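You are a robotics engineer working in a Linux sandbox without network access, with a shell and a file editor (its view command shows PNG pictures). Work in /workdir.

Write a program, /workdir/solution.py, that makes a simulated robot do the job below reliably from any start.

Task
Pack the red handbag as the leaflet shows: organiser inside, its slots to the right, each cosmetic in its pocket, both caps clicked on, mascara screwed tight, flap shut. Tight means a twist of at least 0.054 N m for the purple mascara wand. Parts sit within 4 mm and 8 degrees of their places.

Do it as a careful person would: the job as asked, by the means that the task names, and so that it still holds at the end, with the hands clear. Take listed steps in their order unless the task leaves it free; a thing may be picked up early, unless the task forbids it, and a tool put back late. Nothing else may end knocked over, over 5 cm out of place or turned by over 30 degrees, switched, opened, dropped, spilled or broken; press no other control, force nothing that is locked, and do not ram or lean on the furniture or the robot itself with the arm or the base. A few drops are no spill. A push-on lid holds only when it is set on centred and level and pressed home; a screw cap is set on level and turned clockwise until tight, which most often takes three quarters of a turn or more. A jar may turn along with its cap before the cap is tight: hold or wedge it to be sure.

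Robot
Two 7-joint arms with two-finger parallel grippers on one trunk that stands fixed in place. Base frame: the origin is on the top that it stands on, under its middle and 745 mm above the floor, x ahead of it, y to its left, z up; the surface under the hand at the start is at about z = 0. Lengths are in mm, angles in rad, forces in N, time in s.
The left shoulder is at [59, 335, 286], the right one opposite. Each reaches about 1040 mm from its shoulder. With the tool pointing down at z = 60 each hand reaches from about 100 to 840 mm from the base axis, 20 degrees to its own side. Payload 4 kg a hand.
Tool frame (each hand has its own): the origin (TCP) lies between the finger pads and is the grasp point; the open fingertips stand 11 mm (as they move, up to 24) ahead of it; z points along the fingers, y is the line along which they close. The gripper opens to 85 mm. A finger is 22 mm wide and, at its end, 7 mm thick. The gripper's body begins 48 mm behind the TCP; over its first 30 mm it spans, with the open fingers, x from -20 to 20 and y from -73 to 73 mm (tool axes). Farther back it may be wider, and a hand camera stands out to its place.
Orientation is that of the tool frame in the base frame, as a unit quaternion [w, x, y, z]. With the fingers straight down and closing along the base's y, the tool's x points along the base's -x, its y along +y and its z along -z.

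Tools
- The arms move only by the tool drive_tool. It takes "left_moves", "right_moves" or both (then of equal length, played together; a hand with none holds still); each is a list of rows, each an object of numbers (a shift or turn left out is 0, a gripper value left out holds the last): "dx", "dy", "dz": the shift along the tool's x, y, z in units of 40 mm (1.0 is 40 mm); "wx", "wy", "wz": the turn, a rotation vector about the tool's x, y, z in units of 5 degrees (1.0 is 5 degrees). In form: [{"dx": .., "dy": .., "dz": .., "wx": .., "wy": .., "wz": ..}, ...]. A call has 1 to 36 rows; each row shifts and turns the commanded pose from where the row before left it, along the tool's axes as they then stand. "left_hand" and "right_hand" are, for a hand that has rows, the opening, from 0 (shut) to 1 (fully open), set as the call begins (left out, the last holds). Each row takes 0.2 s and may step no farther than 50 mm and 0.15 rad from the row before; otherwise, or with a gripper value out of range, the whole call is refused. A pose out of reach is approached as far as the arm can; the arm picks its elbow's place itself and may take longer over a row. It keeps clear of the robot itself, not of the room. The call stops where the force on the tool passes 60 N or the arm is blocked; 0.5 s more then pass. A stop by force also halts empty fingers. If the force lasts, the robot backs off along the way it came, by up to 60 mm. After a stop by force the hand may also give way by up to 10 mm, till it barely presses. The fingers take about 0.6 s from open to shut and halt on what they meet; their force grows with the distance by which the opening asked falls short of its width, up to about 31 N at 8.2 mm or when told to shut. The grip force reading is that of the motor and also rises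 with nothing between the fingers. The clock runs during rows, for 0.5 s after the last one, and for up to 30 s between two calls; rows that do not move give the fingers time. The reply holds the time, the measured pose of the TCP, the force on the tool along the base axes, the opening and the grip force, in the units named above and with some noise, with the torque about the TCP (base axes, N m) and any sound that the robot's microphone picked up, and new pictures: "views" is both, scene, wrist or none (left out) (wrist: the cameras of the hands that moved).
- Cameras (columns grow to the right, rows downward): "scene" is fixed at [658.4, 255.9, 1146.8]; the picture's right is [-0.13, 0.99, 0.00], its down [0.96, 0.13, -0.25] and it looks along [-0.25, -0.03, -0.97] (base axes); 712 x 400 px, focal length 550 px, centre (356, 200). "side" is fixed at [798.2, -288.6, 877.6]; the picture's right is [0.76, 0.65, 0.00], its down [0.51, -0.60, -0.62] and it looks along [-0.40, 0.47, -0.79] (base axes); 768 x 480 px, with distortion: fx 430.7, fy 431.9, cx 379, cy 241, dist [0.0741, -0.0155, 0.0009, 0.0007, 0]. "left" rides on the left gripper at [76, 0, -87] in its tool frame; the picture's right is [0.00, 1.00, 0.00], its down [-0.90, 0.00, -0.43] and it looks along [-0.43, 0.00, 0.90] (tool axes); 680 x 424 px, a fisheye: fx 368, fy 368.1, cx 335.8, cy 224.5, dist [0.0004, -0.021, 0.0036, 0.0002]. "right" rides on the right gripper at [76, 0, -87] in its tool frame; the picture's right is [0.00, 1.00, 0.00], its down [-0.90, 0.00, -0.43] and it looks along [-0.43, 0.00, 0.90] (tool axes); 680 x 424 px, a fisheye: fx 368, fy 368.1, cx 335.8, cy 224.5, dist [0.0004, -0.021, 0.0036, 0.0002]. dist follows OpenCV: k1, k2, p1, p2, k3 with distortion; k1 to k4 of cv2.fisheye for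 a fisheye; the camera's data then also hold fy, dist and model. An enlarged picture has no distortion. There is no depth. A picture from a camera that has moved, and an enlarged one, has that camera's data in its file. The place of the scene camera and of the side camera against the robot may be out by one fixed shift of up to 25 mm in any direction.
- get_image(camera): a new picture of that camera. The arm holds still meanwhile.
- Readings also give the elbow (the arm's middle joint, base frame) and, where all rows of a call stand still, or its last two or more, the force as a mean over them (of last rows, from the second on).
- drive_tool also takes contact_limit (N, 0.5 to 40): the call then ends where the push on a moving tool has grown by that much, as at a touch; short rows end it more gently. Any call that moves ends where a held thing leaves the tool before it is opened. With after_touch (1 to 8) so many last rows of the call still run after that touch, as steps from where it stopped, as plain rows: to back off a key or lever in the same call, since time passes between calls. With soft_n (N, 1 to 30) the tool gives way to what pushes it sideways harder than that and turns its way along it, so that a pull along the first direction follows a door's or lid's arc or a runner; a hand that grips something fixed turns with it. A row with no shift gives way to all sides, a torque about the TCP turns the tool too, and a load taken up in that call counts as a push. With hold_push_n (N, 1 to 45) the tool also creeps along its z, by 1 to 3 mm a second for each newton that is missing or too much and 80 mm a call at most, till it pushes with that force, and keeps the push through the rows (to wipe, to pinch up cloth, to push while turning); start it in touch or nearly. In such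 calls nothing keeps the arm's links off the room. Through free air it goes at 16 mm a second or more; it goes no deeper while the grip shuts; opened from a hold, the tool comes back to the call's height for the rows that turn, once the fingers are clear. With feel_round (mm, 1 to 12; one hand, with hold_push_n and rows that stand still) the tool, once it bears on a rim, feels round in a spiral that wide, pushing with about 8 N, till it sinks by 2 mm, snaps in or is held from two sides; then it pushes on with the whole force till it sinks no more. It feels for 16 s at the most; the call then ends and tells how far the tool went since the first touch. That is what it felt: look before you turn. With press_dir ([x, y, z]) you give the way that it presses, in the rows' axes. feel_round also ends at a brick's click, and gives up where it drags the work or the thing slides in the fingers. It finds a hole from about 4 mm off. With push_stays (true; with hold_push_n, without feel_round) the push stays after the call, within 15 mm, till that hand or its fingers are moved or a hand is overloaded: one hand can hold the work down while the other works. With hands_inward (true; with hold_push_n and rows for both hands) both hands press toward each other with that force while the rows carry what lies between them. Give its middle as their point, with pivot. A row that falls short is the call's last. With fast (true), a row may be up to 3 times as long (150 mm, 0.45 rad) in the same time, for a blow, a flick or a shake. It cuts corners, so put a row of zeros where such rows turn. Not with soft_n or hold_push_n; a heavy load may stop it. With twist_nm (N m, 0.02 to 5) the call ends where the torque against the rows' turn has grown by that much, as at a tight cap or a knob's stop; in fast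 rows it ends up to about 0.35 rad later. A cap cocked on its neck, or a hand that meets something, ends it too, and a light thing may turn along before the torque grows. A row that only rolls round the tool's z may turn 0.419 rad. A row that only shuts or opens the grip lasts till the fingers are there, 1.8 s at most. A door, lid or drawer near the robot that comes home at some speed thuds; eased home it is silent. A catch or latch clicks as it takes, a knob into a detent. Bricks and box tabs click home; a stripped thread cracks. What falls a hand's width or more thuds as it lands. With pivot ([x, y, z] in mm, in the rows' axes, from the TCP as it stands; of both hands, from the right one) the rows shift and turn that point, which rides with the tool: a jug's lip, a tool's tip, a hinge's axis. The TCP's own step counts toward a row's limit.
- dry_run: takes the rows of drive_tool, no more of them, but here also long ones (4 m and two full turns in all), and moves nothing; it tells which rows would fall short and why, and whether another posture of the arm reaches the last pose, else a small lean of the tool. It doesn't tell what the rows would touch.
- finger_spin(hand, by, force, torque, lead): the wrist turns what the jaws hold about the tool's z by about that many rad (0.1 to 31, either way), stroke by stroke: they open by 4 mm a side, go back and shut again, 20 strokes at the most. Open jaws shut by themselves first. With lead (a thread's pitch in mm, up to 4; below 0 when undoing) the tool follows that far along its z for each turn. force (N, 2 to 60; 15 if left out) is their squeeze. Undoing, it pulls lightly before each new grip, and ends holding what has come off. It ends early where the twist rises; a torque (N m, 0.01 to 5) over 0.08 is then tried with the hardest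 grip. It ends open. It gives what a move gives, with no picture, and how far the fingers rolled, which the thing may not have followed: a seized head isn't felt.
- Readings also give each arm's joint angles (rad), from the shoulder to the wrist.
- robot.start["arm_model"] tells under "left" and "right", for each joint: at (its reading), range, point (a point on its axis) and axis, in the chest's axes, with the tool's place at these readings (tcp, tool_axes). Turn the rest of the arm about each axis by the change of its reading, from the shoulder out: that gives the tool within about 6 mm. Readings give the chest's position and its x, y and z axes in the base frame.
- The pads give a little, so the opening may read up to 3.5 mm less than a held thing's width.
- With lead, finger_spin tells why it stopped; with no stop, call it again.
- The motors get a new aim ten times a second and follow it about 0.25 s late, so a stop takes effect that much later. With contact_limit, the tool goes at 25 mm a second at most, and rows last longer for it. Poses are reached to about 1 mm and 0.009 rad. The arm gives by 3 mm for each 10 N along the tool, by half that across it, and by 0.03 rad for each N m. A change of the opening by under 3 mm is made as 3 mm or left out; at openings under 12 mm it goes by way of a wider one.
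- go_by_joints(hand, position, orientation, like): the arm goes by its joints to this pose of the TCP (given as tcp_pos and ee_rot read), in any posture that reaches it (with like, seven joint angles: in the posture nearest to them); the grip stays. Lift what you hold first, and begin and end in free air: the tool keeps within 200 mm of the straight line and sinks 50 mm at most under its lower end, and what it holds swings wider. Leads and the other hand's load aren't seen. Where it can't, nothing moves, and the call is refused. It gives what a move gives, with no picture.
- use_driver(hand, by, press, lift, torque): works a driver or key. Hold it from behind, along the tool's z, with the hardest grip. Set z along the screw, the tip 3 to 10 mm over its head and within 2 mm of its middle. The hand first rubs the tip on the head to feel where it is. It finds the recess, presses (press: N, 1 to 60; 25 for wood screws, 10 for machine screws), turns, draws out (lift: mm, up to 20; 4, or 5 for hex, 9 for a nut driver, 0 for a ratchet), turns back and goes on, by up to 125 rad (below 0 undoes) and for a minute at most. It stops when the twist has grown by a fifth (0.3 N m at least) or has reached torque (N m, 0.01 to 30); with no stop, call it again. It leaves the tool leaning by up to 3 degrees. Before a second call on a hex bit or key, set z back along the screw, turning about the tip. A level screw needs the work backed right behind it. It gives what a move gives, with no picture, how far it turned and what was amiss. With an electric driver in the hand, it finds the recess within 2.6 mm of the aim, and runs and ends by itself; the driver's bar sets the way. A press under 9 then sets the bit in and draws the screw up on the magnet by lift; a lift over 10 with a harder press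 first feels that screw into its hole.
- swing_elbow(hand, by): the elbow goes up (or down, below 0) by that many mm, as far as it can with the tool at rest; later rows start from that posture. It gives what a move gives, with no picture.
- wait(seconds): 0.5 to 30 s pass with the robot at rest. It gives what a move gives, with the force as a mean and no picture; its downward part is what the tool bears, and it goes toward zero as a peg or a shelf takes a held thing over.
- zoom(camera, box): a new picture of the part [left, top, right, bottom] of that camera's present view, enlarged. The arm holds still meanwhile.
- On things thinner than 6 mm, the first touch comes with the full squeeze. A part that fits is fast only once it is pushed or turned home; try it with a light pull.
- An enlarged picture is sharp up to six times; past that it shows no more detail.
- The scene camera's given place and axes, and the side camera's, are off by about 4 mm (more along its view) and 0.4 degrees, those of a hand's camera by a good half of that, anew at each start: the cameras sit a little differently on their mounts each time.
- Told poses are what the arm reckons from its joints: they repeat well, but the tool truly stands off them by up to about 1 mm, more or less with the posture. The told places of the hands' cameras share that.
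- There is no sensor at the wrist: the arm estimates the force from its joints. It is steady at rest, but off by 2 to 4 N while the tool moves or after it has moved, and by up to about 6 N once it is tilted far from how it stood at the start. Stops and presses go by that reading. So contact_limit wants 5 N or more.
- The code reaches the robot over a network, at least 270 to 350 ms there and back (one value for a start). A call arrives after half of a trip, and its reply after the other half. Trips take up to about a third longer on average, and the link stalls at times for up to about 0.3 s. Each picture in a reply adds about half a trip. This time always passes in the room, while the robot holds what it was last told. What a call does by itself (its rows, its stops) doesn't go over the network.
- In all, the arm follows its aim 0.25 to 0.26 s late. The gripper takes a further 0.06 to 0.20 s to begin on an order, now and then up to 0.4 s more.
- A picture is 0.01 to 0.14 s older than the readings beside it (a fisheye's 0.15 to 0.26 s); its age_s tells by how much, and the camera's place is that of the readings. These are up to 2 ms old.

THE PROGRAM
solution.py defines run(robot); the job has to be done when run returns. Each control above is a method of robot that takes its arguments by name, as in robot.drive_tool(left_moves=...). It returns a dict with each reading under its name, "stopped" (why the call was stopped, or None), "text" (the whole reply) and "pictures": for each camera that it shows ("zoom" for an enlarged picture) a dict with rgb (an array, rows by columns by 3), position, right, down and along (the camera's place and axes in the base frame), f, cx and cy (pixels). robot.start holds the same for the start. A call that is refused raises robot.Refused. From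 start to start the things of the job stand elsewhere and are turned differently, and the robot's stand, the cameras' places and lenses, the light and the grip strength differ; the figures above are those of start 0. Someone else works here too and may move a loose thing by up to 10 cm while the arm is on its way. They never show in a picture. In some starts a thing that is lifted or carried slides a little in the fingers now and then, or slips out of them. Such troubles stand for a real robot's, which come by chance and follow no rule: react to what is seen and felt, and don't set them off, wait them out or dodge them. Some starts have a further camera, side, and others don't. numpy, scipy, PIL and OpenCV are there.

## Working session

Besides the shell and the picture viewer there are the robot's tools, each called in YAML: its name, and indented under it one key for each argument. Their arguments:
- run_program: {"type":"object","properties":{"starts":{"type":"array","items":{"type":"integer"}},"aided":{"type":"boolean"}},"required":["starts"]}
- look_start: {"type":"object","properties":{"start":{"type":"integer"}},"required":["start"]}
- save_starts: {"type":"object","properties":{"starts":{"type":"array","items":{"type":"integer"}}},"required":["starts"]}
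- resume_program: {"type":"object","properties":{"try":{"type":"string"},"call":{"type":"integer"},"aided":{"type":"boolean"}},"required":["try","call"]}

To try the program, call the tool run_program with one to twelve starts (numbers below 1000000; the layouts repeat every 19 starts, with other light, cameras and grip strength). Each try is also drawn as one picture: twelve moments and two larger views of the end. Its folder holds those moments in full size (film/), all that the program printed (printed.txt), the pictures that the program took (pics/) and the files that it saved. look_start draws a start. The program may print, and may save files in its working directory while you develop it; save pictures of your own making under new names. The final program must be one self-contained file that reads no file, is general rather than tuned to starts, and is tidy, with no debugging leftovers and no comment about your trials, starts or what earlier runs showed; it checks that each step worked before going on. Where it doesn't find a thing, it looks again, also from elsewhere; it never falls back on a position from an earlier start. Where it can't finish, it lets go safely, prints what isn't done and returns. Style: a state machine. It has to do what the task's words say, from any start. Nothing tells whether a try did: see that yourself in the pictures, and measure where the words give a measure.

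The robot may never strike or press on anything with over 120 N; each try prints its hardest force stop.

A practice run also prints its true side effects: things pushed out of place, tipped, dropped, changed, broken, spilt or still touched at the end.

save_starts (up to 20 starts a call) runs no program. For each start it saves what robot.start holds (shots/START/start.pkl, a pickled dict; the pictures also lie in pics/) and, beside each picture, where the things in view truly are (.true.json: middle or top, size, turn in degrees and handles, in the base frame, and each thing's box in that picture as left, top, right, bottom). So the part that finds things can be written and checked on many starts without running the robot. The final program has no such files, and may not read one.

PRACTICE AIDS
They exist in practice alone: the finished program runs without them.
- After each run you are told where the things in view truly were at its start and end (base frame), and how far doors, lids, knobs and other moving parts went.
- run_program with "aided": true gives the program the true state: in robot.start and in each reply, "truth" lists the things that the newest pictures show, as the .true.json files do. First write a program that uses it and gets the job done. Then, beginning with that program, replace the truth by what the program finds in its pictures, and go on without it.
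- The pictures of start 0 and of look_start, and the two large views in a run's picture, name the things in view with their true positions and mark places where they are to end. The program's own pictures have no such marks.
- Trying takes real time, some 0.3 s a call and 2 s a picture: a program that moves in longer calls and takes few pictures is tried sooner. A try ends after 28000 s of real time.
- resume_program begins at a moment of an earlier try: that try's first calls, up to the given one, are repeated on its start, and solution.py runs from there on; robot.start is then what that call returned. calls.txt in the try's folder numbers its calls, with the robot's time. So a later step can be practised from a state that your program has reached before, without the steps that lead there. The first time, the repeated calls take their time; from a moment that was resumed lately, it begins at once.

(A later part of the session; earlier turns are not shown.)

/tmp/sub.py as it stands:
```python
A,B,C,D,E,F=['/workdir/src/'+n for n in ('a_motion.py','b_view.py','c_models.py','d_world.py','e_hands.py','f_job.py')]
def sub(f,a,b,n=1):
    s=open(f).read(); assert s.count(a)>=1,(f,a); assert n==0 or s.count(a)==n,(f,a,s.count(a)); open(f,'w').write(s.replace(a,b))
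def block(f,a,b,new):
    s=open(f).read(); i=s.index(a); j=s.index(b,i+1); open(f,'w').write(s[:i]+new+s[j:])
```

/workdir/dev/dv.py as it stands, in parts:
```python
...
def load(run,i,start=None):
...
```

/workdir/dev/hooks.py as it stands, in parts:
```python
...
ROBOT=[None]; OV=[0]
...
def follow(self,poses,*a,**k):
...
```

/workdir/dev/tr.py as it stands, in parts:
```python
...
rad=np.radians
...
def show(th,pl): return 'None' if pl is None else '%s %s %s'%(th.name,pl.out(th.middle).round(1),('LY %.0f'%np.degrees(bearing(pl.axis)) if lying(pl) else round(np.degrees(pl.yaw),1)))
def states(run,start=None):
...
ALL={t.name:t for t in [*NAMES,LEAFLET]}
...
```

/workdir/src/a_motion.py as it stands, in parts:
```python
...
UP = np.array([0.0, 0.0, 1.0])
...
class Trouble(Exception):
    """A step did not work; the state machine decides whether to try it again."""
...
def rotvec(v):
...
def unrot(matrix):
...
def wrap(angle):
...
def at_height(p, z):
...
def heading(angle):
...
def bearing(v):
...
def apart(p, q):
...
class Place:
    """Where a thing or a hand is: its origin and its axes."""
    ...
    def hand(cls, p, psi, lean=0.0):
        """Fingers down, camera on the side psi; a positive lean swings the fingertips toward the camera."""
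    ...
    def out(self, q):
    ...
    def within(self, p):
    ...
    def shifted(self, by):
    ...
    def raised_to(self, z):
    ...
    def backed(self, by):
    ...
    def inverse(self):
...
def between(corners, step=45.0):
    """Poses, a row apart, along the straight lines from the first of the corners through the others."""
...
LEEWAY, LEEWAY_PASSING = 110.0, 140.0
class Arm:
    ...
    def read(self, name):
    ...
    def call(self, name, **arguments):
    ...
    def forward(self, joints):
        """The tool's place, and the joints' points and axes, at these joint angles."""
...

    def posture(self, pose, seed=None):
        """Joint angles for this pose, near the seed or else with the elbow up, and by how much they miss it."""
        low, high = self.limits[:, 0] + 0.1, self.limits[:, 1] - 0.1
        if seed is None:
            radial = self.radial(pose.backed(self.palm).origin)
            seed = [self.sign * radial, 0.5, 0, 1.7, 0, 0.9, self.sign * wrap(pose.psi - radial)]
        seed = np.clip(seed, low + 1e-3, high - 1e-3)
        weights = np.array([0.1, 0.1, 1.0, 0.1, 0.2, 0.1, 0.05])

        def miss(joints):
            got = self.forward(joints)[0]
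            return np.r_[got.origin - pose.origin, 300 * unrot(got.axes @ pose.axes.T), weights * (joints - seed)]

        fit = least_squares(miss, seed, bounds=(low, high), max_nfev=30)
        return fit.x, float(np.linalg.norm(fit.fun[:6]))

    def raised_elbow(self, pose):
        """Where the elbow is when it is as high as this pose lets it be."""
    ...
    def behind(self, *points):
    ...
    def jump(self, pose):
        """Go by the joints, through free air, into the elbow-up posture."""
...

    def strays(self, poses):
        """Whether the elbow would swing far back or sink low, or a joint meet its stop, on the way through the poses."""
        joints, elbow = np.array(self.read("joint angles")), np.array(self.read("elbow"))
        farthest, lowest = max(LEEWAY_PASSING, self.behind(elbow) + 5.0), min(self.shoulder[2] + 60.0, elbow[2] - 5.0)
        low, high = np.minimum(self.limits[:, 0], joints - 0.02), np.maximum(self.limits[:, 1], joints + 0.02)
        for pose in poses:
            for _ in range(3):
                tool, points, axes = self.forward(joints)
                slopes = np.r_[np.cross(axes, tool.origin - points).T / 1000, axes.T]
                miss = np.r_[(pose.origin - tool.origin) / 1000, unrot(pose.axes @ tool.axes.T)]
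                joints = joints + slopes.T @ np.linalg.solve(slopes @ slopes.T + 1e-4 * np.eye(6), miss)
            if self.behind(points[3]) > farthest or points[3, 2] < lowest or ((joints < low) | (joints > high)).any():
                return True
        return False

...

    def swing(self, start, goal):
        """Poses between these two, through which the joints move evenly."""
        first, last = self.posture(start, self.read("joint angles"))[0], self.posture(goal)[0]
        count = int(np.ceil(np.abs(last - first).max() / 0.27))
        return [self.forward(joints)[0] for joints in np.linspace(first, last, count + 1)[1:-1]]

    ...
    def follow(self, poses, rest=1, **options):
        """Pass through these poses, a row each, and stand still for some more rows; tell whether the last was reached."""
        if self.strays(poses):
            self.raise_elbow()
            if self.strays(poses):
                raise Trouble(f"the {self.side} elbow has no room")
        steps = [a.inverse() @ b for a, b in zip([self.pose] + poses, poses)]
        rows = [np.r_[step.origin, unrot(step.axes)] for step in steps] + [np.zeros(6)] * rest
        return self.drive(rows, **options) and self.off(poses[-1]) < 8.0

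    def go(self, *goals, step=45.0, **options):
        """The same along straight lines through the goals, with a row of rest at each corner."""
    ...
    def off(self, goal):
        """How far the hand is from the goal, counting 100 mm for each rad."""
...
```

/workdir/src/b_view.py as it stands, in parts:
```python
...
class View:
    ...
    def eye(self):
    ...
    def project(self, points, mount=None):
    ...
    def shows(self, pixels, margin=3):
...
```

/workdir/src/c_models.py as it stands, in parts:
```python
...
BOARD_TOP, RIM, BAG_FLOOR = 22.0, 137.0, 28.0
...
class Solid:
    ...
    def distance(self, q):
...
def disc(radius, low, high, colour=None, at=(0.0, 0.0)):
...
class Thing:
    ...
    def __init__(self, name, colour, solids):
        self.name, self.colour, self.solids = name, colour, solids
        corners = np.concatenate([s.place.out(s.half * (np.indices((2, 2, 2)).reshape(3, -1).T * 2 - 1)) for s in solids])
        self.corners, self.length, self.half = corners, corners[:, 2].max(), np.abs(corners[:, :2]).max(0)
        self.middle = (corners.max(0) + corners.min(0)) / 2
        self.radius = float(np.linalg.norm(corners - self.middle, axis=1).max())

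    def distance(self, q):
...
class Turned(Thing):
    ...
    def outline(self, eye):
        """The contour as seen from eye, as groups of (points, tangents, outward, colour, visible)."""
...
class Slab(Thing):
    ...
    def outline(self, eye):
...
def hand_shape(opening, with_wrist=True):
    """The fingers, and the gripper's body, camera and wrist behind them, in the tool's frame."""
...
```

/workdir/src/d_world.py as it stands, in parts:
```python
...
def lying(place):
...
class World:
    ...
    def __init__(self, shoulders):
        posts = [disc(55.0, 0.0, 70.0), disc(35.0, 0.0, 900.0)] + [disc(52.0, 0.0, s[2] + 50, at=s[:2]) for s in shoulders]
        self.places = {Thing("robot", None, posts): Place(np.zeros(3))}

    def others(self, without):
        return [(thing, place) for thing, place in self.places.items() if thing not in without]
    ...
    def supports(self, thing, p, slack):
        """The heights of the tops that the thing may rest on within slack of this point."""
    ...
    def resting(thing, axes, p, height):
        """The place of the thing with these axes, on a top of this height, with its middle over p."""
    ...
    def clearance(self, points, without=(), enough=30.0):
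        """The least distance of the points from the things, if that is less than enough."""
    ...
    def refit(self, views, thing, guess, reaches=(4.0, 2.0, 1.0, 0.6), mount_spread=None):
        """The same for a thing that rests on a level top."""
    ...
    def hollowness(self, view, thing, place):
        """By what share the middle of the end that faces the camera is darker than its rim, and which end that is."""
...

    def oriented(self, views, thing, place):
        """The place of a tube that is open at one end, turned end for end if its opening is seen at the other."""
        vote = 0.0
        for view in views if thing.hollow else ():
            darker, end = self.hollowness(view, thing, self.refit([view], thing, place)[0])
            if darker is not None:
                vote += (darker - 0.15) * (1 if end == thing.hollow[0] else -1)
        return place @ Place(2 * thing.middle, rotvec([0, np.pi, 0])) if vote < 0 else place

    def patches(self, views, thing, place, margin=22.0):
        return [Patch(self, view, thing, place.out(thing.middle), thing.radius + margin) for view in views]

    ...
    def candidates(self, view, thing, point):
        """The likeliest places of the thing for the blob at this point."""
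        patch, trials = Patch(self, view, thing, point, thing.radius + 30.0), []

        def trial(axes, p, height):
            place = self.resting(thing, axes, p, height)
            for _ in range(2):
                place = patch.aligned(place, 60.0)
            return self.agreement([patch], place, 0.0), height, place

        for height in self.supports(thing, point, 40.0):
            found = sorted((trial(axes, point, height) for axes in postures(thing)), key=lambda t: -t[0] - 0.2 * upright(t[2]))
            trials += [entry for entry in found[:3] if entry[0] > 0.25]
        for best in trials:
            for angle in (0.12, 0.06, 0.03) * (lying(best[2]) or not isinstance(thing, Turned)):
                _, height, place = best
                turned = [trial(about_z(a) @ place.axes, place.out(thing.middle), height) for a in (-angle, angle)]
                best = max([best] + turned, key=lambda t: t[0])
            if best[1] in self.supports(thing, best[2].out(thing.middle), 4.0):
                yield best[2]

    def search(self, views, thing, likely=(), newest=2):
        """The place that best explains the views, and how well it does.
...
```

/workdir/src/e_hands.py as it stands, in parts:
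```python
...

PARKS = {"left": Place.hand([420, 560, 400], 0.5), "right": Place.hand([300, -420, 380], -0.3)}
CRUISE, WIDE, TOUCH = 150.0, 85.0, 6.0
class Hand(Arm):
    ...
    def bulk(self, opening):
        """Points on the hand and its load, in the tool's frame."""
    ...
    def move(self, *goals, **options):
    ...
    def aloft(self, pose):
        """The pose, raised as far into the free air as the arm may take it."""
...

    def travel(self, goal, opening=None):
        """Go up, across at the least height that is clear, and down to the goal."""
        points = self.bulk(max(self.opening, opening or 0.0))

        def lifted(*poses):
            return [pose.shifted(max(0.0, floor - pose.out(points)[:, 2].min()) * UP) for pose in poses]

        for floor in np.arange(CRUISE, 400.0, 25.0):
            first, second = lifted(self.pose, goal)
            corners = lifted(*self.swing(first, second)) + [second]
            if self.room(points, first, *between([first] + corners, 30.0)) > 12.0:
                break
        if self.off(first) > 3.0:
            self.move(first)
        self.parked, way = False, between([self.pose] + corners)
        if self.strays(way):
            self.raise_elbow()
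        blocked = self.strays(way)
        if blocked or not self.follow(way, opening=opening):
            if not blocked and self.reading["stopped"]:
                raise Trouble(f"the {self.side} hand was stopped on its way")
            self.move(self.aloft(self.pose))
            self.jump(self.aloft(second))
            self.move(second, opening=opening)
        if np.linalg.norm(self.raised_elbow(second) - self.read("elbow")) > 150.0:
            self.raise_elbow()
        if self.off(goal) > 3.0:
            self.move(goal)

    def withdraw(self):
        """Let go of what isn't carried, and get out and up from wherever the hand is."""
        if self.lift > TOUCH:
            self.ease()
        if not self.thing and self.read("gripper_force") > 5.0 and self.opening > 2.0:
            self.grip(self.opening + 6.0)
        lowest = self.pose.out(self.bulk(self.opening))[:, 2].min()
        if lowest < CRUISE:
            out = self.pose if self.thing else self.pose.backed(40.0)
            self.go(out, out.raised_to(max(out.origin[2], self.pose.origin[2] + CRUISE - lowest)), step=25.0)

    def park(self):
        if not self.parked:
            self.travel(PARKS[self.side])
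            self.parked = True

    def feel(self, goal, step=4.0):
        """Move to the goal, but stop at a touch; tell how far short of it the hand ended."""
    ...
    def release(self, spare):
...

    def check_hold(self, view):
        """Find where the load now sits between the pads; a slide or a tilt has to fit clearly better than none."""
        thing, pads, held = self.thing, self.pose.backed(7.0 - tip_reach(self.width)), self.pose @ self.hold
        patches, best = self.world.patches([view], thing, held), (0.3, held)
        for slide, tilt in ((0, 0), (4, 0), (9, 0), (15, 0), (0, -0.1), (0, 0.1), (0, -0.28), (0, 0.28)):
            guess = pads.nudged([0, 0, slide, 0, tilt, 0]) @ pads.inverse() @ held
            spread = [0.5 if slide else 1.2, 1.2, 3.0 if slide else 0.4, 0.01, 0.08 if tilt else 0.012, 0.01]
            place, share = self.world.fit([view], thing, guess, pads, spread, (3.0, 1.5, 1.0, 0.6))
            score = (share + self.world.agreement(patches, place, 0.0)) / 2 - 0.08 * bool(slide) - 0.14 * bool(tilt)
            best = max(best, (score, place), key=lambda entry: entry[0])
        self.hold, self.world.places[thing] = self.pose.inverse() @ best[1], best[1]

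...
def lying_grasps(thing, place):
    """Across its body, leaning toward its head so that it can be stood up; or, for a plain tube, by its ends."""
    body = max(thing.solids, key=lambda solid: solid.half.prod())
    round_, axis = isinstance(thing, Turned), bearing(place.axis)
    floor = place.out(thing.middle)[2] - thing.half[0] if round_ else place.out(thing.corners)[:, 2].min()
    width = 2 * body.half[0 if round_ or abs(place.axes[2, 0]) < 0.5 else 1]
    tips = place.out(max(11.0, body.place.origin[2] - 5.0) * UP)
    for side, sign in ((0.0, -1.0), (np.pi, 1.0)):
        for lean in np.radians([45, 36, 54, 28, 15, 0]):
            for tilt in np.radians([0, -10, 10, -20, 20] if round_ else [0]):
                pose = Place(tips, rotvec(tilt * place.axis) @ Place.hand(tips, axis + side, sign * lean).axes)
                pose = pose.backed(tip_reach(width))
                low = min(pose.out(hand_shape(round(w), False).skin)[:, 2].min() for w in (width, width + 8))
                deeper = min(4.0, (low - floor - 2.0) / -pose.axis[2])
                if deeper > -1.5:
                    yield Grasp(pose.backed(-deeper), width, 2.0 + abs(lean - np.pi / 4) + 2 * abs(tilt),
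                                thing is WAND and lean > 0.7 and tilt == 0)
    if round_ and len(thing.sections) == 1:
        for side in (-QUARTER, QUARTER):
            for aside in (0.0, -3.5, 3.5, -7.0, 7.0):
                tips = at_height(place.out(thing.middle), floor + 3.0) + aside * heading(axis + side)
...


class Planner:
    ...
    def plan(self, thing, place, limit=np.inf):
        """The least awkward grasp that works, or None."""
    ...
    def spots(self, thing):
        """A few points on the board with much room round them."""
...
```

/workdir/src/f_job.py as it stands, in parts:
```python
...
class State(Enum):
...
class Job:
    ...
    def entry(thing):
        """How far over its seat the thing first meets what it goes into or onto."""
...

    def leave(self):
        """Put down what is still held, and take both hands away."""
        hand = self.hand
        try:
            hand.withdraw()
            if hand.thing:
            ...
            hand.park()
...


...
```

View /workdir/my/a.png

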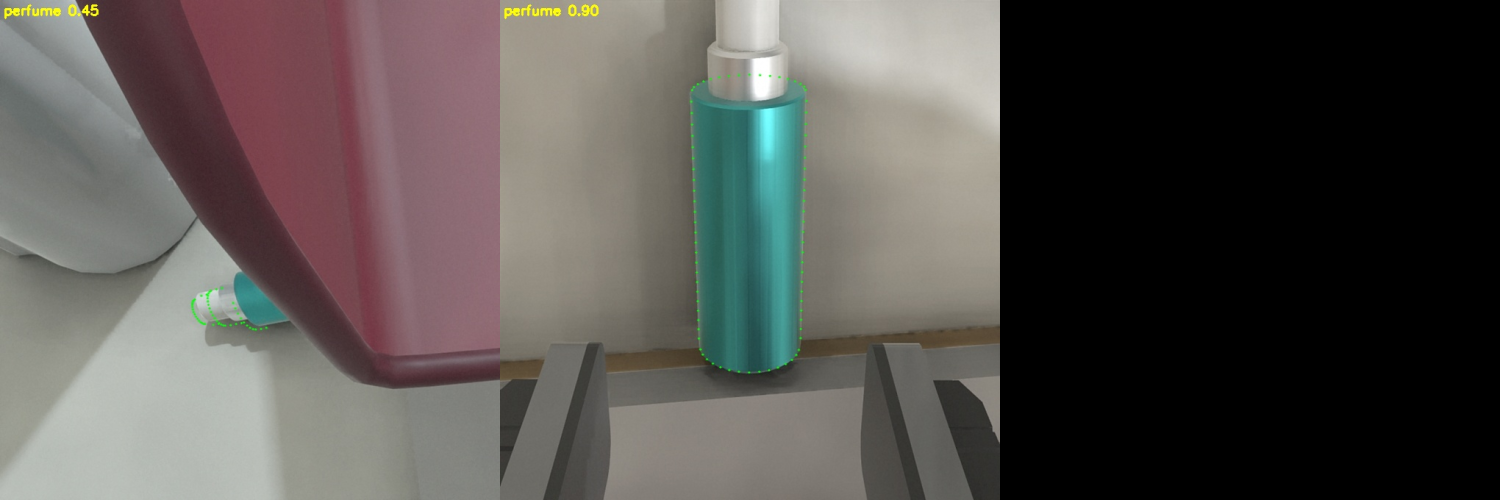

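```bash
cd /workdir && python3 - <<'EOF'
exec(open('/tmp/sub.py').read())
block(A,"    def posture(self, pose, seed","        weights = np.array([0.1, 0.1, 1.0",'''    def posture(self, pose, roll=None):
        """Joint angles with the elbow up for this pose, the last near roll if given, and by how much they miss it."""
        low, high = self.limits[:, 0] + 0.1, self.limits[:, 1] - 0.1
        radial = self.radial(pose.backed(self.palm).origin)
        roll = self.sign * wrap(pose.psi - radial) if roll is None else roll
        seed = np.clip([self.sign * radial, 0.5, 0, 1.7, 0, 0.9, roll], low + 1e-3, high - 1e-3)
''')
sub(A,'self.posture(start, self.read("joint angles"))[0]','self.posture(start, self.read("joint angles")[6])[0]')
block(A,"    def strays(self, poses):","    def swing(self",'''    def foresee(self, poses):
        """On the way through the poses: whether the elbow swings too far back, and whether the arm is strained at all."""
        joints, strays, strained = np.array(self.read("joint angles")), False, False
        farthest = max(LEEWAY_PASSING, self.behind(self.read("elbow")) + 5.0)
        for pose in poses:
            for _ in range(3):
                tool, points, axes = self.forward(joints)
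                slopes = np.r_[np.cross(axes, tool.origin - points).T / 1000, axes.T]
                miss = np.r_[(pose.origin - tool.origin) / 1000, unrot(pose.axes @ tool.axes.T)]
                joints = joints + slopes.T @ np.linalg.solve(slopes @ slopes.T + 1e-4 * np.eye(6), miss)
            strays |= self.behind(points[3]) > farthest
            strained |= points[3, 2] < self.shoulder[2] or (np.abs(joints) > self.limits[:, 1] + 0.02)[3:].any()
        return strays, strays or strained

    def raise_elbow(self, slack=40.0):
        if np.linalg.norm(self.raised_elbow(self.pose) - self.read("elbow")) > slack:
            self.call("swing_elbow", hand=self.side, by=300.0)

    def prepare(self, poses):
        """Raise the elbow if the way through the poses calls for it; gives what is then foreseen."""
        if not self.foresee(poses)[1]:
            return False, False
        self.raise_elbow()
        return self.foresee(poses)

''')
sub(A,'''        if self.strays(poses):
            self.raise_elbow()
            if self.strays(poses):
                raise Trouble(f"the {self.side} elbow has no room")
''','''        if self.prepare(poses)[0]:
            raise Trouble(f"the {self.side} elbow has no room")
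''')
block(E,"    def travel(self, goal","    def withdraw(self",'''    def route(self, goal, points):
        """The corners of the lowest way across to over the goal that is clear for these points on the hand."""
        best = (-np.inf, None)
        for floor in np.arange(CRUISE, 340.0, 30.0):
            ends = [pose.shifted(max(0.0, floor - pose.out(points)[:, 2].min()) * UP) for pose in (self.pose, goal)]
            corners = [pose.shifted(max(0.0, floor - pose.out(points)[:, 2].min()) * UP) for pose in self.swing(*ends)]
            corners = ends[:1] + corners + ends[1:]
            room = min(self.world.clearance(pose.out(points), [self.thing], 12.0) for pose in ends[:1] + between(corners, 30.0))
            best = max(best, (room - floor / 100, corners), key=lambda entry: entry[0])
            if room >= 12.0:
                break
        return best[1]

    def travel(self, goal, opening=None):
        """Go up, across and down to the goal; across by the joints if rows can't do it."""
        first, *corners = self.route(goal, self.bulk(max(self.opening, opening or 0.0)))
        if self.off(first) > 3.0:
            self.move(first)
        self.parked, way = False, between([self.pose] + corners)
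        strained = self.prepare(way)[1]
        if strained or not self.follow(way, opening=opening):
            if not strained and self.reading["stopped"]:
                raise Trouble(f"the {self.side} hand was stopped on its way")
            self.go(self.aloft(self.pose))
            self.jump(self.aloft(corners[-1]))
            self.move(corners[-1], opening=opening)
        self.raise_elbow(150.0)
        if self.off(goal) > 3.0:
            self.move(goal)

''')
sub(E,'''            self.travel(PARKS[self.side])
''','''            self.travel(PARKS[self.side])
            self.raise_elbow()
''')
sub(E,'"left": Place.hand([420, 560, 400], 0.5)','"left": Place.hand([285, 600, 400], 0.8)')
sub(D,'''        posts = [disc(55.0, 0.0, 70.0), disc(35.0, 0.0, 900.0)] + [disc(52.0, 0.0, s[2] + 50, at=s[:2]) for s in shoulders]
''','''        posts = [disc(55.0, 0.0, 70.0), disc(35.0, 0.0, 900.0)]
        for x, y, z in shoulders:
            posts += [disc(52.0, 0.0, z, at=(x, y)), disc(80.0, z - 80.0, z + 400.0, at=(x, y))]
''')
block(D,"    def oriented(self","    def patches(self",'''    def evidence(self, view, thing, place):
        """How many points of the thing's outline are found in the view, less a part of those that are not."""
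        place, share = self.refit([view], thing, place)
        groups = self.outline(thing, place, view, True)
        return (share - 0.3) * sum((visible & view.shows(view.project(points))).sum() for points, *_, visible in groups)

    def oriented(self, views, thing, place):
        """The place of a round thing, turned end for end if its opening or its neck is seen at the other end."""
        if not (thing.hollow or isinstance(thing, Turned) and lying(place)):
            return place
        other, vote = place @ Place(2 * thing.body.place.origin, rotvec([0, np.pi, 0])), 0.0
        if not self.fits_in(thing, other):
            return place
        for view in views:
            if thing.hollow:
                darker, end = self.hollowness(view, thing, self.refit([view], thing, place)[0])
                vote += 0.0 if darker is None else (darker - 0.15) * (1 if end == thing.hollow[0] else -1)
            else:
                vote += self.evidence(view, thing, place) - self.evidence(view, thing, other)
        return other if vote < 0 else place

    def fits_in(self, thing, place):
        """Whether the thing can be there without reaching far into the board or the bag."""
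        return all(other.distance(self.places[other].within(place.out(thing.skin))).min() > -5.0
                   for other in (BOARD, BAG) if other in self.places and thing is not BAG)

''')
sub(D,"            if best[1] in self.supports(thing, best[2].out(thing.middle), 4.0):","            if best[1] in self.supports(thing, best[2].out(thing.middle), 4.0) and self.fits_in(thing, best[2]):")
sub(C,'''        self.middle = (corners.max(0) + corners.min(0)) / 2
''','''        self.middle = (corners.max(0) + corners.min(0)) / 2
        self.body = max(solids, key=lambda solid: solid.half.prod())
''')
sub(E,'''    body = max(thing.solids, key=lambda solid: solid.half.prod())
    round_, axis = isinstance(thing, Turned), bearing(place.axis)
''','''    body, round_, axis = thing.body, isinstance(thing, Turned), bearing(place.axis)
''')
EOF
sed -i "s/'left':/'left':/" dev/hooks.py; python3 /tmp/p1.py 5 15 18 | grep perfume | cut -c1-190
```

```text
5 0 perfume [138.  142.   11.5] LY 168 -> right cost 3.30 direct False psi 168 axis [ 0.46 -0.1  -0.88] open 37 w 23 out 1 landing perfume [283.2  -5.5  62. ] -159.0 0.5s
5 0 perfume [138.  142.   11.5] LY -12 -> left cost 2.87 direct False psi -12 axis [-0.22  0.22 -0.95] open 37 w 23 out 1 landing perfume [432.8 597.2  62. ] 21.0 1.4s
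15 0 perfume [105.   89.   11.5] LY -16 -> left cost 2.01 direct False psi 164 axis [-0.68  0.19 -0.71] open 37 w 23 out 1 landing perfume [232.7  84.   62. ] -158.0 0.4s
15 0 perfume [105.   89.   11.5] LY 164 -> right cost 3.30 direct False psi 164 axis [ 0.45 -0.13 -0.88] open 37 w 23 out 1 landing perfume [232.7  84.   62. ] -158.0 7.8s
18 0 perfume [145.  258.   11.5] LY 2 -> right cost 8.17 direct False psi -178 axis [-0.01  0.34 -0.94] open 31 w 23 out 3 landing perfume [270.   70.   33.5] LY -58 0.9s
18 1 perfume [270.   70.   33.5] LY -58 -> left cost 2.00 direct False psi -58 axis [-0.37  0.6  -0.71] open 37 w 23 out 1 landing perfume [270.  70.  62.] 140.0 0.4s
18 0 perfume [145.  258.   11.5] LY -178 -> NONE 0.1s
```

```bash
cd /workdir && cp solution.py dev/sol_dev.py && cat > solution.py <<'EOF'
exec(open('/workdir/dev/hooks.py').read())
import re
def run(robot):
    robot=ROBOT[0]=Log(robot); J=Job(robot); L,R=J.hands
    L.park(); R.park(); print(L.read('elbow'),L.read('joint angles'))
    R.travel(Place.hand([250,100,300],rad(150)),37.)
    skin=hand_shape(37).skin; out=[]
    for psi in (180,135,90,0):
      for z in (30,110,190,270):
        for b in (-45,-80):
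            a=Place.hand(at_height(L.shoulder+240*heading(rad(b)),z),rad(psi)); g=a.shifted(-200*heading(rad(b)))
            mid=Place.hand([250,100,300],rad((150+psi)/2))
            poses=[mid,a.raised_to(300),a]+between([a,g],8.)
            rows=[np.r_[s.origin,unrot(s.axes)] for s in [p.inverse()@q for p,q in zip([R.pose]+poses,poses)]]
            moves=[dict(zip(("dx","dy","dz","wx","wy","wz"),(np.array(r)/([40]*3+[rad(5)]*3)).tolist())) for r in rows]
            t=robot.dry_run(right_moves=moves)['text']
            if not out: print(t[:700])
            m=re.search(r'row (\d+): the arm would meet ([a-z \']+)',t); out.append(1)
            if m:
                p=poses[int(m.group(1))-2]; q=p.out(skin); d=np.hypot(*(q-L.shoulder)[:,:2].T); k=q[:,2]>200; i=np.argmin(d+1000*~k); lo=d[~k].min() if (~k).any() else 0
                print(psi,z,b,m.group(2),'tcp r %.0f'%apart(p.origin,L.shoulder),'skin r %.0f at z %.0f, low r %.0f'%(d[i],q[i,2],lo))
            else: print(psi,z,b,t[-150:])
EOF
```

```text
(no output)
```

run_program:
  starts: [18]
  aided: true

```text
start 18: the program ran to its end; ended at 29 s after 36 calls; force stops 0; side effects: none; picture: runs/033_start18/film.png
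truly, at the start (base frame, mm): red handbag middle [360.0, 290.0, 80.0], turned 90.0 degrees; beige organiser middle [255.0, 32.0, 72.0], turned 90.0 degrees; gold lipstick middle [473.0, -105.0, 36.0], turned -103.0 degrees; purple mascara middle [375.0, 30.0, 41.0], turned 90.0 degrees; teal perfume spray middle [145.0, 258.0, 11.0], turned -88.0 degrees; orange serum bottle middle [420.0, 490.0, 69.0], turned 90.0 degrees; pink highlighter carton middle [310.0, 510.0, 46.0], turned 90.0 degrees; black blusher compact middle [310.0, 590.0, 40.0], turned 90.0 degrees; gold lipstick cap middle [528.0, -51.0, 10.0], turned -160.0 degrees; purple mascara wand middle [455.0, 30.0, 70.0], turned 90.0 degrees; teal perfume cap middle [455.0, 100.0, 35.0], turned 90.0 degrees; steel wand stand middle [455.0, 30.0, 49.0], turned 90.0 degrees; red handbag flap middle [250.0, 290.0, 163.0], turned to 172.0 degrees (shut 0.0, open 172.0); white work board middle [350.0, 290.0, 11.0], turned 90.0 degrees
truly, at the end (base frame, mm): red handbag middle [360.0, 290.0, 80.0], turned 90.0 degrees; beige organiser middle [255.0, 32.0, 72.0], turned 90.0 degrees; gold lipstick middle [473.0, -105.0, 36.0], turned -103.0 degrees; purple mascara middle [375.0, 30.0, 41.0], turned 90.0 degrees; teal perfume spray middle [145.0, 258.0, 11.0], turned -88.0 degrees; orange serum bottle middle [420.0, 490.0, 69.0], turned 90.0 degrees; pink highlighter carton middle [310.0, 510.0, 46.0], turned 90.0 degrees; black blusher compact middle [310.0, 590.0, 40.0], turned 90.0 degrees; gold lipstick cap middle [528.0, -51.0, 10.0], turned -160.0 degrees; purple mascara wand middle [455.0, 30.0, 70.0], turned 90.0 degrees; teal perfume cap middle [455.0, 100.0, 35.0], turned 90.0 degrees;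 red handbag flap middle [250.0, 290.0, 163.0], turned to 172.0 degrees (shut 0.0, open 172.0); steel wand stand middle [455.0, 30.0, 49.0], turned 90.0 degrees; white work board middle [350.0, 290.0, 11.0], turned 90.0 degrees; handbag leaflet middle [29.0, 620.0, 133.0], turned 82.0 degrees
truly, parts that move: red handbag flap turns from 0 (shut) to 172 (open) degrees: 172 at the start, 172 to 172 on the way, 172 at the end
[83.0, 357.1, 705.0] [-0.721, 0.08, 0.176, 1.475, -0.014, 1.583, 0.098]
right hand would fall short: row 17, 18, 19, 20, 21, 22, 23, 24, 25, 26, 27, 28 (row 17: the arm would meet the robot's body; short by 9.0 mm and 0.0 rad; no clear posture reaches the last pose from here)
180 30 -45 the robot's body tcp r 136 skin r 53 at z 205, low r 53
180 30 -80 the robot's body tcp r 128 skin r 81 at z 390, low r 58
180 110 -45 the other arm tcp r 152 skin r 68 at z 285, low r 86
180 110 -80 the robot's body tcp r 128 skin r 81 at z 470, low r 58
180 190 -45 the other arm tcp r 136 skin r 53 at z 365, low r 109
180 190 -80 the other arm tcp r 136 skin r 66 at z 280, low r 103
180 270 -45 the other arm tcp r 112 skin r 33 at z 445, low r 0
180 270 -80 the other arm tcp r 128 skin r 58 at z 360, low r 0
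135 30 -45 the robot's body tcp r 160 skin r 74 at z 205, low r 58
135 30 -80 the robot's body tcp r 144 skin r 53 at z 205, low r 53
135 110 -45 the other arm tcp r 160 skin r 58 at z 234, low r 58
135 110 -80 the other arm tcp r 152 skin r 61 at z 285, low r 71
135 190 -45 the other arm tcp r 168 skin r 66 at z 314, low r 158
135 190 -80 the other arm tcp r 136 skin r 45 at z 365, low r 112
135 270 -45 the other arm tcp r 104 skin r 6 at z 394, low r 0
135 270 -80 the other arm tcp r 104 skin r 15 at z 445, low r 0
90 30 -45 the robot's body tcp r 136 skin r 53 at z 205, low r 53
90 30 -80 the robot's body tcp r 160 skin r 72 at z 205, low r 57
90 110 -45 the other arm tcp r 144 skin r 60 at z 285, low r 80
90 110 -80 the other arm tcp r 160 skin r 57 at z 234, low r 57
90 190 -45 the other arm tcp r 136 skin r 53 at z 365, low r 109
90 190 -80 the other arm tcp r 168 skin r 65 at z 314, low r 154
90 270 -45 the other arm tcp r 112 skin r 33 at z 445, low r 0
90 270 -80 the other arm tcp r 104 skin r 2 at z 394, low r 0
0 30 -45 the other arm tcp r 120 skin r 73 at z 390, low r 68
0 30 -80 the robot's body tcp r 128 skin r 81 at z 390, low r 58
0 110 -45 the other arm tcp r 112 skin r 65 at z 470, low r 61
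0 110 -80 the robot's body tcp r 128 skin r 81 at z 470, low r 58
0 190 -45 the other arm tcp r 120 skin r 68 at z 280, low r 93
0 190 -80 the other arm tcp r 136 skin r 66 at z 280, low r 103
0 270 -45 the other arm tcp r 112 skin r 61 at z 360, low r 0
0 270 -80 the other arm tcp r 128 skin r 58 at z 360, low r 0
```

```bash
cd /workdir && cp dev/sol_dev.py solution.py && sed -i 's/disc(80.0, z - 80.0, z + 400.0/disc(68.0, z - 70.0, z + 400.0/; s/disc(52.0, 0.0, z, at/disc(54.0, 0.0, z, at/' src/d_world.py && python3 /tmp/p1.py 18 | grep perfume | cut -c1-190; cat > /tmp/p3.py <<'EOF'
exec(open('/workdir/dev/tr.py').read())
import time
class R:
    class Refused(Exception): pass
r=R(); r.start=pickle.load(open('runs/032_start18/start.pkl','rb')); J=Job(r)
d=[x for x in states(32,18) if x['state']=='grasp' and x['thing']=='perfume'][0]
for n,(o,a) in d['places'].items():
    if n in ALL: J.places[ALL[n]]=Place(o,a)
pl0=J.places[PERFUME]; rng=np.random.default_rng(0)
for k in range(10):
    pl=J.places[PERFUME]=pl0.shifted(np.r_[rng.normal(0,2.5,2),0]); t=time.time(); g=J.planner.plan(PERFUME,pl)
    print(show(PERFUME,pl),g and '%s %.2f %s open %d out %d %s'%(g.hand.side,g.cost,g.pose.axis.round(2),g.opening,len(g.way_out),show(PERFUME,g.landing)),round(time.time()-t,1))
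EOF
python3 /tmp/p3.py
```

```text
18 0 perfume [145.  258.   11.5] LY 2 -> right cost 7.48 direct False psi -178 axis [-0.01  0.34 -0.94] open 37 w 23 out 3 landing perfume [270.   70.   33.5] LY -58 1.0s
18 1 perfume [270.   70.   33.5] LY -58 -> left cost 2.00 direct False psi -58 axis [-0.37  0.6  -0.71] open 37 w 23 out 1 landing perfume [270.  70.  62.] 140.0 0.4s
18 0 perfume [145.  258.   11.5] LY -178 -> right cost 4.22 direct False psi -178 axis [ 0.25  0.34 -0.91] open 37 w 23 out 1 landing perfume [270. -10.  62.] -140.0 0.5s
perfume [145.6 257.   11.5] LY -178 right 4.22 [ 0.25  0.34 -0.91] open 37 out 1 perfume [270.6  -8.6  62. ] -140.3 0.6
perfume [146.9 257.6  11.5] LY -178 right 4.22 [ 0.25  0.34 -0.91] open 37 out 1 perfume [270.6  -8.6  62. ] -140.3 0.6
perfume [144.  258.3  11.5] LY -178 right 4.22 [ 0.25  0.34 -0.91] open 37 out 1 perfume [270.6  -8.6  62. ] -140.3 0.6
perfume [148.6 259.7  11.5] LY -178 right 4.22 [ 0.25  0.34 -0.91] open 37 out 1 perfume [270.6  -8.6  62. ] -140.3 0.5
perfume [143.5 254.2  11.5] LY -178 right 4.22 [ 0.25  0.34 -0.91] open 37 out 1 perfume [270.6  -8.6  62. ] -140.3 2.9
perfume [143.7 257.5  11.5] LY -178 right 4.22 [ 0.25  0.34 -0.91] open 37 out 1 perfume [270.6  -8.6  62. ] -140.3 0.6
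perfume [139.5 256.8  11.5] LY -178 right 4.26 [ 0.25  0.34 -0.91] open 37 out 1 perfume [270.6  -8.6  62. ] -140.3 3.0
perfume [142.2 255.5  11.5] LY -178 right 4.22 [ 0.25  0.34 -0.91] open 37 out 1 perfume [270.6  -8.6  62. ] -140.3 3.0
perfume [143.9 256.6  11.5] LY -178 right 4.22 [ 0.25  0.34 -0.91] open 37 out 1 perfume [270.6  -8.6  62. ] -140.3 0.6
perfume [146.3 260.   11.5] LY -178 right 4.22 [ 0.25  0.34 -0.91] open 37 out 1 perfume [270.6  -8.6  62. ] -140.3 0.5
```

```bash
cd /workdir && python3 - <<'EOF'
exec(open('/tmp/sub.py').read())
block(F,"    def leave(self):","def run(robot):",'''    def carry_aside(self):
        hand = self.hand
        for spot in self.planner.spots(hand.thing)[:1] if hand.thing else ():
            landing = self.world.resting(hand.thing, self.places[hand.thing].axes, spot, BOARD_TOP)
            hand.travel(landing.shifted(20.0 * UP) @ hand.hold.inverse())

    def leave(self):
        """Put down what is still held, and take the hand away, as far as each can be done."""
        for step in (self.hand.withdraw, self.carry_aside, self.hand.put_down, self.hand.withdraw, self.hand.park):
            try:
                step()
            except Trouble as trouble:
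                print(f"leave: {trouble}")
        return State.END


''')
sub(E,'''    def check_hold(self''','''    def put_down(self):
        """Lower the load, if there is one, until it touches, and let go."""
        if self.thing:
            self.feel(self.pose.shifted(-(self.pose.out(self.bulk(self.opening))[:, 2].min() + 4.0) * UP), 3.0)
            self.release(12.0)

    def check_hold(self''')
EOF
```

```text
(no output)
```

run_program:
  starts: [15,18,7,2,3,6]
  aided: true

```text
start 15: the program ran to its end; ended at 701 s after 336 calls; force stops 0; side effects: none; picture: runs/034_start15/film.png
truly, at the start (base frame, mm): red handbag middle [315.0, 307.0, 80.0], turned 92.0 degrees; beige organiser middle [218.0, 45.0, 72.0], turned 92.0 degrees; gold lipstick middle [340.0, -23.0, 46.0], turned 92.0 degrees; purple mascara middle [338.0, 47.0, 41.0], turned 92.0 degrees; teal perfume spray middle [105.0, 89.0, 11.0], turned -106.0 degrees; orange serum bottle middle [369.0, 508.0, 69.0], turned 92.0 degrees; pink highlighter carton middle [258.0, 525.0, 46.0], turned 92.0 degrees; black blusher compact middle [256.0, 605.0, 40.0], turned 92.0 degrees; gold lipstick cap middle [420.0, -20.0, 31.0], turned 92.0 degrees; purple mascara wand middle [418.0, 50.0, 70.0], turned 92.0 degrees; teal perfume cap middle [416.0, 120.0, 35.0], turned 92.0 degrees; red handbag flap middle [205.0, 303.0, 163.0], turned to 172.0 degrees (shut 0.0, open 172.0); white work board middle [305.0, 306.0, 11.0], turned 92.0 degrees; steel wand stand middle [418.0, 50.0, 49.0], turned 92.0 degrees
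truly, at the end (base frame, mm): red handbag middle [315.0, 307.0, 80.0], turned 92.0 degrees; beige organiser middle [316.0, 307.0, 78.0], turned 91.0 degrees; gold lipstick middle [318.0, 210.0, 71.0], turned 127.0 degrees; purple mascara middle [317.0, 243.0, 66.0], turned 116.0 degrees; teal perfume spray middle [317.0, 275.0, 75.0], turned 170.0 degrees; orange serum bottle middle [315.0, 340.0, 82.0], turned 92.0 degrees; pink highlighter carton middle [315.0, 376.0, 71.0], turned 92.0 degrees; black blusher compact middle [313.0, 407.0, 65.0], turned 93.0 degrees; gold lipstick cap middle [318.0, 210.0, 90.0], turned 122.0 degrees; purple mascara wand middle [317.0, 243.0, 91.0], turned 78.0 degrees; teal perfume cap middle [317.0, 275.0, 108.0], turned 91.0 degrees; red handbag flap middle [336.0, 307.0, 126.0], turned to -0.0 degrees (shut 0.0, open 172.0)
truly, parts that move: red handbag flap turns from 0 (shut) to 172 (open) degrees: 172 at the start, -0 to 172 on the way, -0 at the end
set_down: the right hand was held up on its way
The handbag is packed and shut.

start 18: the program ran to its end; ended at 402 s after 206 calls; force stops 0; side effects: evening bag lid is still touched; picture: runs/034_start18/film.png
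truly, at the start (base frame, mm): red handbag middle [360.0, 290.0, 80.0], turned 90.0 degrees; beige organiser middle [255.0, 32.0, 72.0], turned 90.0 degrees; gold lipstick middle [473.0, -105.0, 36.0], turned -103.0 degrees; purple mascara middle [375.0, 30.0, 41.0], turned 90.0 degrees; teal perfume spray middle [145.0, 258.0, 11.0], turned -88.0 degrees; orange serum bottle middle [420.0, 490.0, 69.0], turned 90.0 degrees; pink highlighter carton middle [310.0, 510.0, 46.0], turned 90.0 degrees; black blusher compact middle [310.0, 590.0, 40.0], turned 90.0 degrees; gold lipstick cap middle [528.0, -51.0, 10.0], turned -160.0 degrees; purple mascara wand middle [455.0, 30.0, 70.0], turned 90.0 degrees; teal perfume cap middle [455.0, 100.0, 35.0], turned 90.0 degrees; steel wand stand middle [455.0, 30.0, 49.0], turned 90.0 degrees; red handbag flap middle [250.0, 290.0, 163.0], turned to 172.0 degrees (shut 0.0, open 172.0); white work board middle [350.0, 290.0, 11.0], turned 90.0 degrees
truly, at the end (base frame, mm): red handbag middle [312.0, 311.0, 93.0], turned 83.0 degrees; beige organiser middle [309.0, 311.0, 86.0], turned 83.0 degrees; gold lipstick middle [473.0, -105.0, 36.0], turned -103.0 degrees; purple mascara middle [375.0, 30.0, 41.0], turned 90.0 degrees; teal perfume spray middle [145.0, 267.0, 11.0], turned -88.0 degrees; orange serum bottle middle [421.0, 490.0, 69.0], turned 90.0 degrees; pink highlighter carton middle [311.0, 510.0, 46.0], turned 90.0 degrees; black blusher compact middle [311.0, 590.0, 40.0], turned 90.0 degrees; gold lipstick cap middle [528.0, -51.0, 10.0], turned -160.0 degrees; purple mascara wand middle [455.0, 30.0, 70.0], turned 90.0 degrees; teal perfume cap middle [455.0, 100.0, 35.0], turned 90.0 degrees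; handbag leaflet middle [29.0, 620.0, 133.0], turned 82.0 degrees
truly, parts that move: red handbag flap turns from 0 (shut) to 172 (open) degrees: 172 at the start, 171.4 to 172 on the way, 172 at the end
grasp: the fingers met something on their way to the perfume
find: the perfume is not to be seen
find: the perfume is not to be seen
find: the perfume is not to be seen
find: the perfume is not to be seen
find: the perfume is not to be seen
find: the perfume is not to be seen
find: the perfume is not to be seen
Not done: perfume, mascara, lipstick, perfume cap, lipstick cap, mascara wand, blusher compact, highlighter carton, serum, flap.

start 7: the program ran to its end; ended at 705 s after 339 calls; force stops 0; side effects: none; picture: runs/034_start7/film.png
truly, at the start (base frame, mm): red handbag middle [355.0, 301.0, 80.0], turned 88.0 degrees; beige organiser middle [239.0, 47.0, 72.0], turned 88.0 degrees; gold lipstick middle [516.0, 202.0, 36.0], turned 77.0 degrees; purple mascara middle [359.0, 41.0, 41.0], turned 88.0 degrees; teal perfume spray middle [362.0, 110.0, 50.0], turned 88.0 degrees; orange serum bottle middle [423.0, 498.0, 69.0], turned 88.0 degrees; pink highlighter carton middle [314.0, 523.0, 46.0], turned 88.0 degrees; black blusher compact middle [317.0, 603.0, 40.0], turned 88.0 degrees; gold lipstick cap middle [467.0, -111.0, 10.0], turned -64.0 degrees; purple mascara wand middle [439.0, 37.0, 70.0], turned 88.0 degrees; teal perfume cap middle [442.0, 107.0, 35.0], turned 88.0 degrees; steel wand stand middle [439.0, 37.0, 49.0], turned 88.0 degrees; red handbag flap middle [245.0, 305.0, 163.0], turned to 172.0 degrees (shut 0.0, open 172.0); white work board middle [345.0, 301.0, 11.0], turned 88.0 degrees
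truly, at the end (base frame, mm): red handbag middle [356.0, 301.0, 80.0], turned 87.0 degrees; beige organiser middle [356.0, 300.0, 78.0], turned 88.0 degrees; gold lipstick middle [351.0, 204.0, 71.0], turned 76.0 degrees; purple mascara middle [353.0, 236.0, 66.0], turned -42.0 degrees; teal perfume spray middle [355.0, 269.0, 75.0], turned 86.0 degrees; orange serum bottle middle [358.0, 333.0, 82.0], turned 87.0 degrees; pink highlighter carton middle [359.0, 368.0, 71.0], turned 88.0 degrees; black blusher compact middle [361.0, 401.0, 65.0], turned 87.0 degrees; gold lipstick cap middle [351.0, 204.0, 90.0], turned 132.0 degrees; purple mascara wand middle [353.0, 236.0, 91.0], turned -54.0 degrees; teal perfume cap middle [355.0, 269.0, 108.0], turned 87.0 degrees; red handbag flap middle [377.0, 300.0, 126.0], turned to -0.0 degrees (shut 0.0, open 172.0); handbag leaflet middle [-5.0, 634.0, 133.0], turned 74.0 degrees
truly, parts that move: red handbag flap turns from 0 (shut) to 172 (open) degrees: 172 at the start, -0 to 172 on the way, -0 at the end
The handbag is packed and shut.

start 2: the program ran to its end; ended at 674 s after 336 calls; force stops 0; side effects: none; picture: runs/034_start2/film.png
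truly, at the start (base frame, mm): red handbag middle [366.0, 314.0, 80.0], turned 91.0 degrees; beige organiser middle [264.0, 55.0, 72.0], turned 91.0 degrees; gold lipstick middle [385.0, -15.0, 46.0], turned 91.0 degrees; purple mascara middle [384.0, 55.0, 41.0], turned 91.0 degrees; teal perfume spray middle [383.0, 125.0, 50.0], turned 91.0 degrees; orange serum bottle middle [423.0, 515.0, 69.0], turned 91.0 degrees; pink highlighter carton middle [313.0, 534.0, 46.0], turned 91.0 degrees; black blusher compact middle [312.0, 614.0, 40.0], turned 91.0 degrees; gold lipstick cap middle [481.0, -76.0, 10.0], turned -66.0 degrees; purple mascara wand middle [464.0, 56.0, 70.0], turned 91.0 degrees; teal perfume cap middle [463.0, 126.0, 35.0], turned 91.0 degrees; red handbag flap middle [256.0, 313.0, 163.0], turned to 172.0 degrees (shut 0.0, open 172.0); steel wand stand middle [464.0, 56.0, 49.0], turned 91.0 degrees; white work board middle [356.0, 314.0, 11.0], turned 91.0 degrees
truly, at the end (base frame, mm): red handbag middle [367.0, 315.0, 80.0], turned 90.0 degrees; beige organiser middle [367.0, 314.0, 78.0], turned 90.0 degrees; gold lipstick middle [367.0, 219.0, 71.0], turned 125.0 degrees; purple mascara middle [367.0, 251.0, 66.0], turned -36.0 degrees; teal perfume spray middle [367.0, 283.0, 75.0], turned 91.0 degrees; orange serum bottle middle [367.0, 348.0, 82.0], turned 90.0 degrees; pink highlighter carton middle [367.0, 384.0, 71.0], turned 90.0 degrees; black blusher compact middle [366.0, 415.0, 65.0], turned 91.0 degrees; gold lipstick cap middle [367.0, 219.0, 90.0], turned 42.0 degrees; purple mascara wand middle [367.0, 251.0, 91.0], turned -49.0 degrees; teal perfume cap middle [367.0, 283.0, 108.0], turned 90.0 degrees; red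 handbag flap middle [388.0, 315.0, 126.0], turned to -0.0 degrees (shut 0.0, open 172.0); handbag leaflet middle [-5.0, 620.0, 133.0], turned 85.0 degrees
truly, parts that move: red handbag flap turns from 0 (shut) to 172 (open) degrees: 172 at the start, -0 to 172 on the way, -0 at the end
The handbag is packed and shut.

start 3: the program ran to its end; ended at 709 s after 350 calls; force stops 0; side effects: none; picture: runs/034_start3/film.png
truly, at the start (base frame, mm): red handbag middle [346.0, 328.0, 80.0], turned 88.0 degrees; beige organiser middle [232.0, 74.0, 72.0], turned 88.0 degrees; gold lipstick middle [417.0, -65.0, 36.0], turned -6.0 degrees; purple mascara middle [351.0, 68.0, 41.0], turned 88.0 degrees; teal perfume spray middle [354.0, 137.0, 50.0], turned 88.0 degrees; orange serum bottle middle [413.0, 526.0, 69.0], turned 88.0 degrees; pink highlighter carton middle [304.0, 550.0, 46.0], turned 88.0 degrees; black blusher compact middle [307.0, 630.0, 40.0], turned 88.0 degrees; gold lipstick cap middle [429.0, -5.0, 31.0], turned 88.0 degrees; purple mascara wand middle [431.0, 65.0, 70.0], turned 88.0 degrees; teal perfume cap middle [434.0, 135.0, 35.0], turned 88.0 degrees; steel wand stand middle [431.0, 65.0, 49.0], turned 88.0 degrees; red handbag flap middle [236.0, 332.0, 163.0], turned to 172.0 degrees (shut 0.0, open 172.0); white work board middle [336.0, 328.0, 11.0], turned 88.0 degrees
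truly, at the end (base frame, mm): red handbag middle [347.0, 328.0, 80.0], turned 88.0 degrees; beige organiser middle [347.0, 326.0, 78.0], turned 88.0 degrees; gold lipstick middle [343.0, 230.0, 71.0], turned 29.0 degrees; purple mascara middle [345.0, 262.0, 66.0], turned 9.0 degrees; teal perfume spray middle [346.0, 295.0, 75.0], turned 88.0 degrees; orange serum bottle middle [349.0, 359.0, 82.0], turned 88.0 degrees; pink highlighter carton middle [349.0, 395.0, 71.0], turned 88.0 degrees; black blusher compact middle [351.0, 427.0, 65.0], turned 87.0 degrees; gold lipstick cap middle [343.0, 230.0, 90.0], turned 101.0 degrees; purple mascara wand middle [345.0, 262.0, 91.0], turned -3.0 degrees; teal perfume cap middle [345.0, 295.0, 109.0], turned 83.0 degrees; red handbag flap middle [367.0, 327.0, 126.0], turned to -0.0 degrees (shut 0.0, open 172.0); handbag leaflet middle [-34.0, 636.0, 133.0], turned 103.0 degrees
truly, parts that move: red handbag flap turns from 0 (shut) to 172 (open) degrees: 172 at the start, -0 to 172 on the way, -0 at the end
grasp: the perfume cap is not between the fingers
grasp: the blusher compact slipped out of the fingers
shut: the right hand was held up on its way
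The handbag is packed and shut.

start 6: the program ran to its end; ended at 637 s after 311 calls; force stops 0; side effects: none; picture: runs/034_start6/film.png
truly, at the start (base frame, mm): red handbag middle [347.0, 312.0, 80.0], turned 86.0 degrees; beige organiser middle [225.0, 61.0, 72.0], turned 86.0 degrees; gold lipstick middle [446.0, -86.0, 36.0], turned -36.0 degrees; purple mascara middle [345.0, 51.0, 41.0], turned 86.0 degrees; teal perfume spray middle [514.0, 305.0, 40.0], turned -71.0 degrees; orange serum bottle middle [420.0, 507.0, 69.0], turned 86.0 degrees; pink highlighter carton middle [312.0, 535.0, 46.0], turned 86.0 degrees; black blusher compact middle [317.0, 614.0, 40.0], turned 86.0 degrees; gold lipstick cap middle [420.0, -24.0, 31.0], turned 86.0 degrees; purple mascara wand middle [424.0, 46.0, 70.0], turned 86.0 degrees; teal perfume cap middle [429.0, 116.0, 35.0], turned 86.0 degrees; steel wand stand middle [424.0, 46.0, 49.0], turned 86.0 degrees; red handbag flap middle [237.0, 319.0, 163.0], turned to 172.0 degrees (shut 0.0, open 172.0); white work board middle [337.0, 312.0, 11.0], turned 86.0 degrees
truly, at the end (base frame, mm): red handbag middle [348.0, 312.0, 80.0], turned 86.0 degrees; beige organiser middle [349.0, 312.0, 78.0], turned 86.0 degrees; gold lipstick middle [343.0, 216.0, 71.0], turned -8.0 degrees; purple mascara middle [345.0, 249.0, 66.0], turned -40.0 degrees; teal perfume spray middle [347.0, 281.0, 75.0], turned -71.0 degrees; orange serum bottle middle [351.0, 346.0, 82.0], turned 86.0 degrees; pink highlighter carton middle [355.0, 381.0, 71.0], turned 86.0 degrees; black blusher compact middle [356.0, 413.0, 65.0], turned 86.0 degrees; gold lipstick cap middle [343.0, 216.0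, 90.0], turned 101.0 degrees; purple mascara wand middle [345.0, 249.0, 91.0], turned -53.0 degrees; teal perfume cap middle [347.0, 281.0, 108.0], turned 86.0 degrees; red handbag flap middle [369.0, 310.0, 126.0], turned to -0.0 degrees (shut 0.0, open 172.0); handbag leaflet middle [-37.0, 626.0, 133.0], turned 92.0 degrees
truly, parts that move: red handbag flap turns from 0 (shut) to 172 (open) degrees: 172 at the start, -0 to 172 on the way, -0 at the end
shut: the right hand was held up on its way
The handbag is packed and shut.
```

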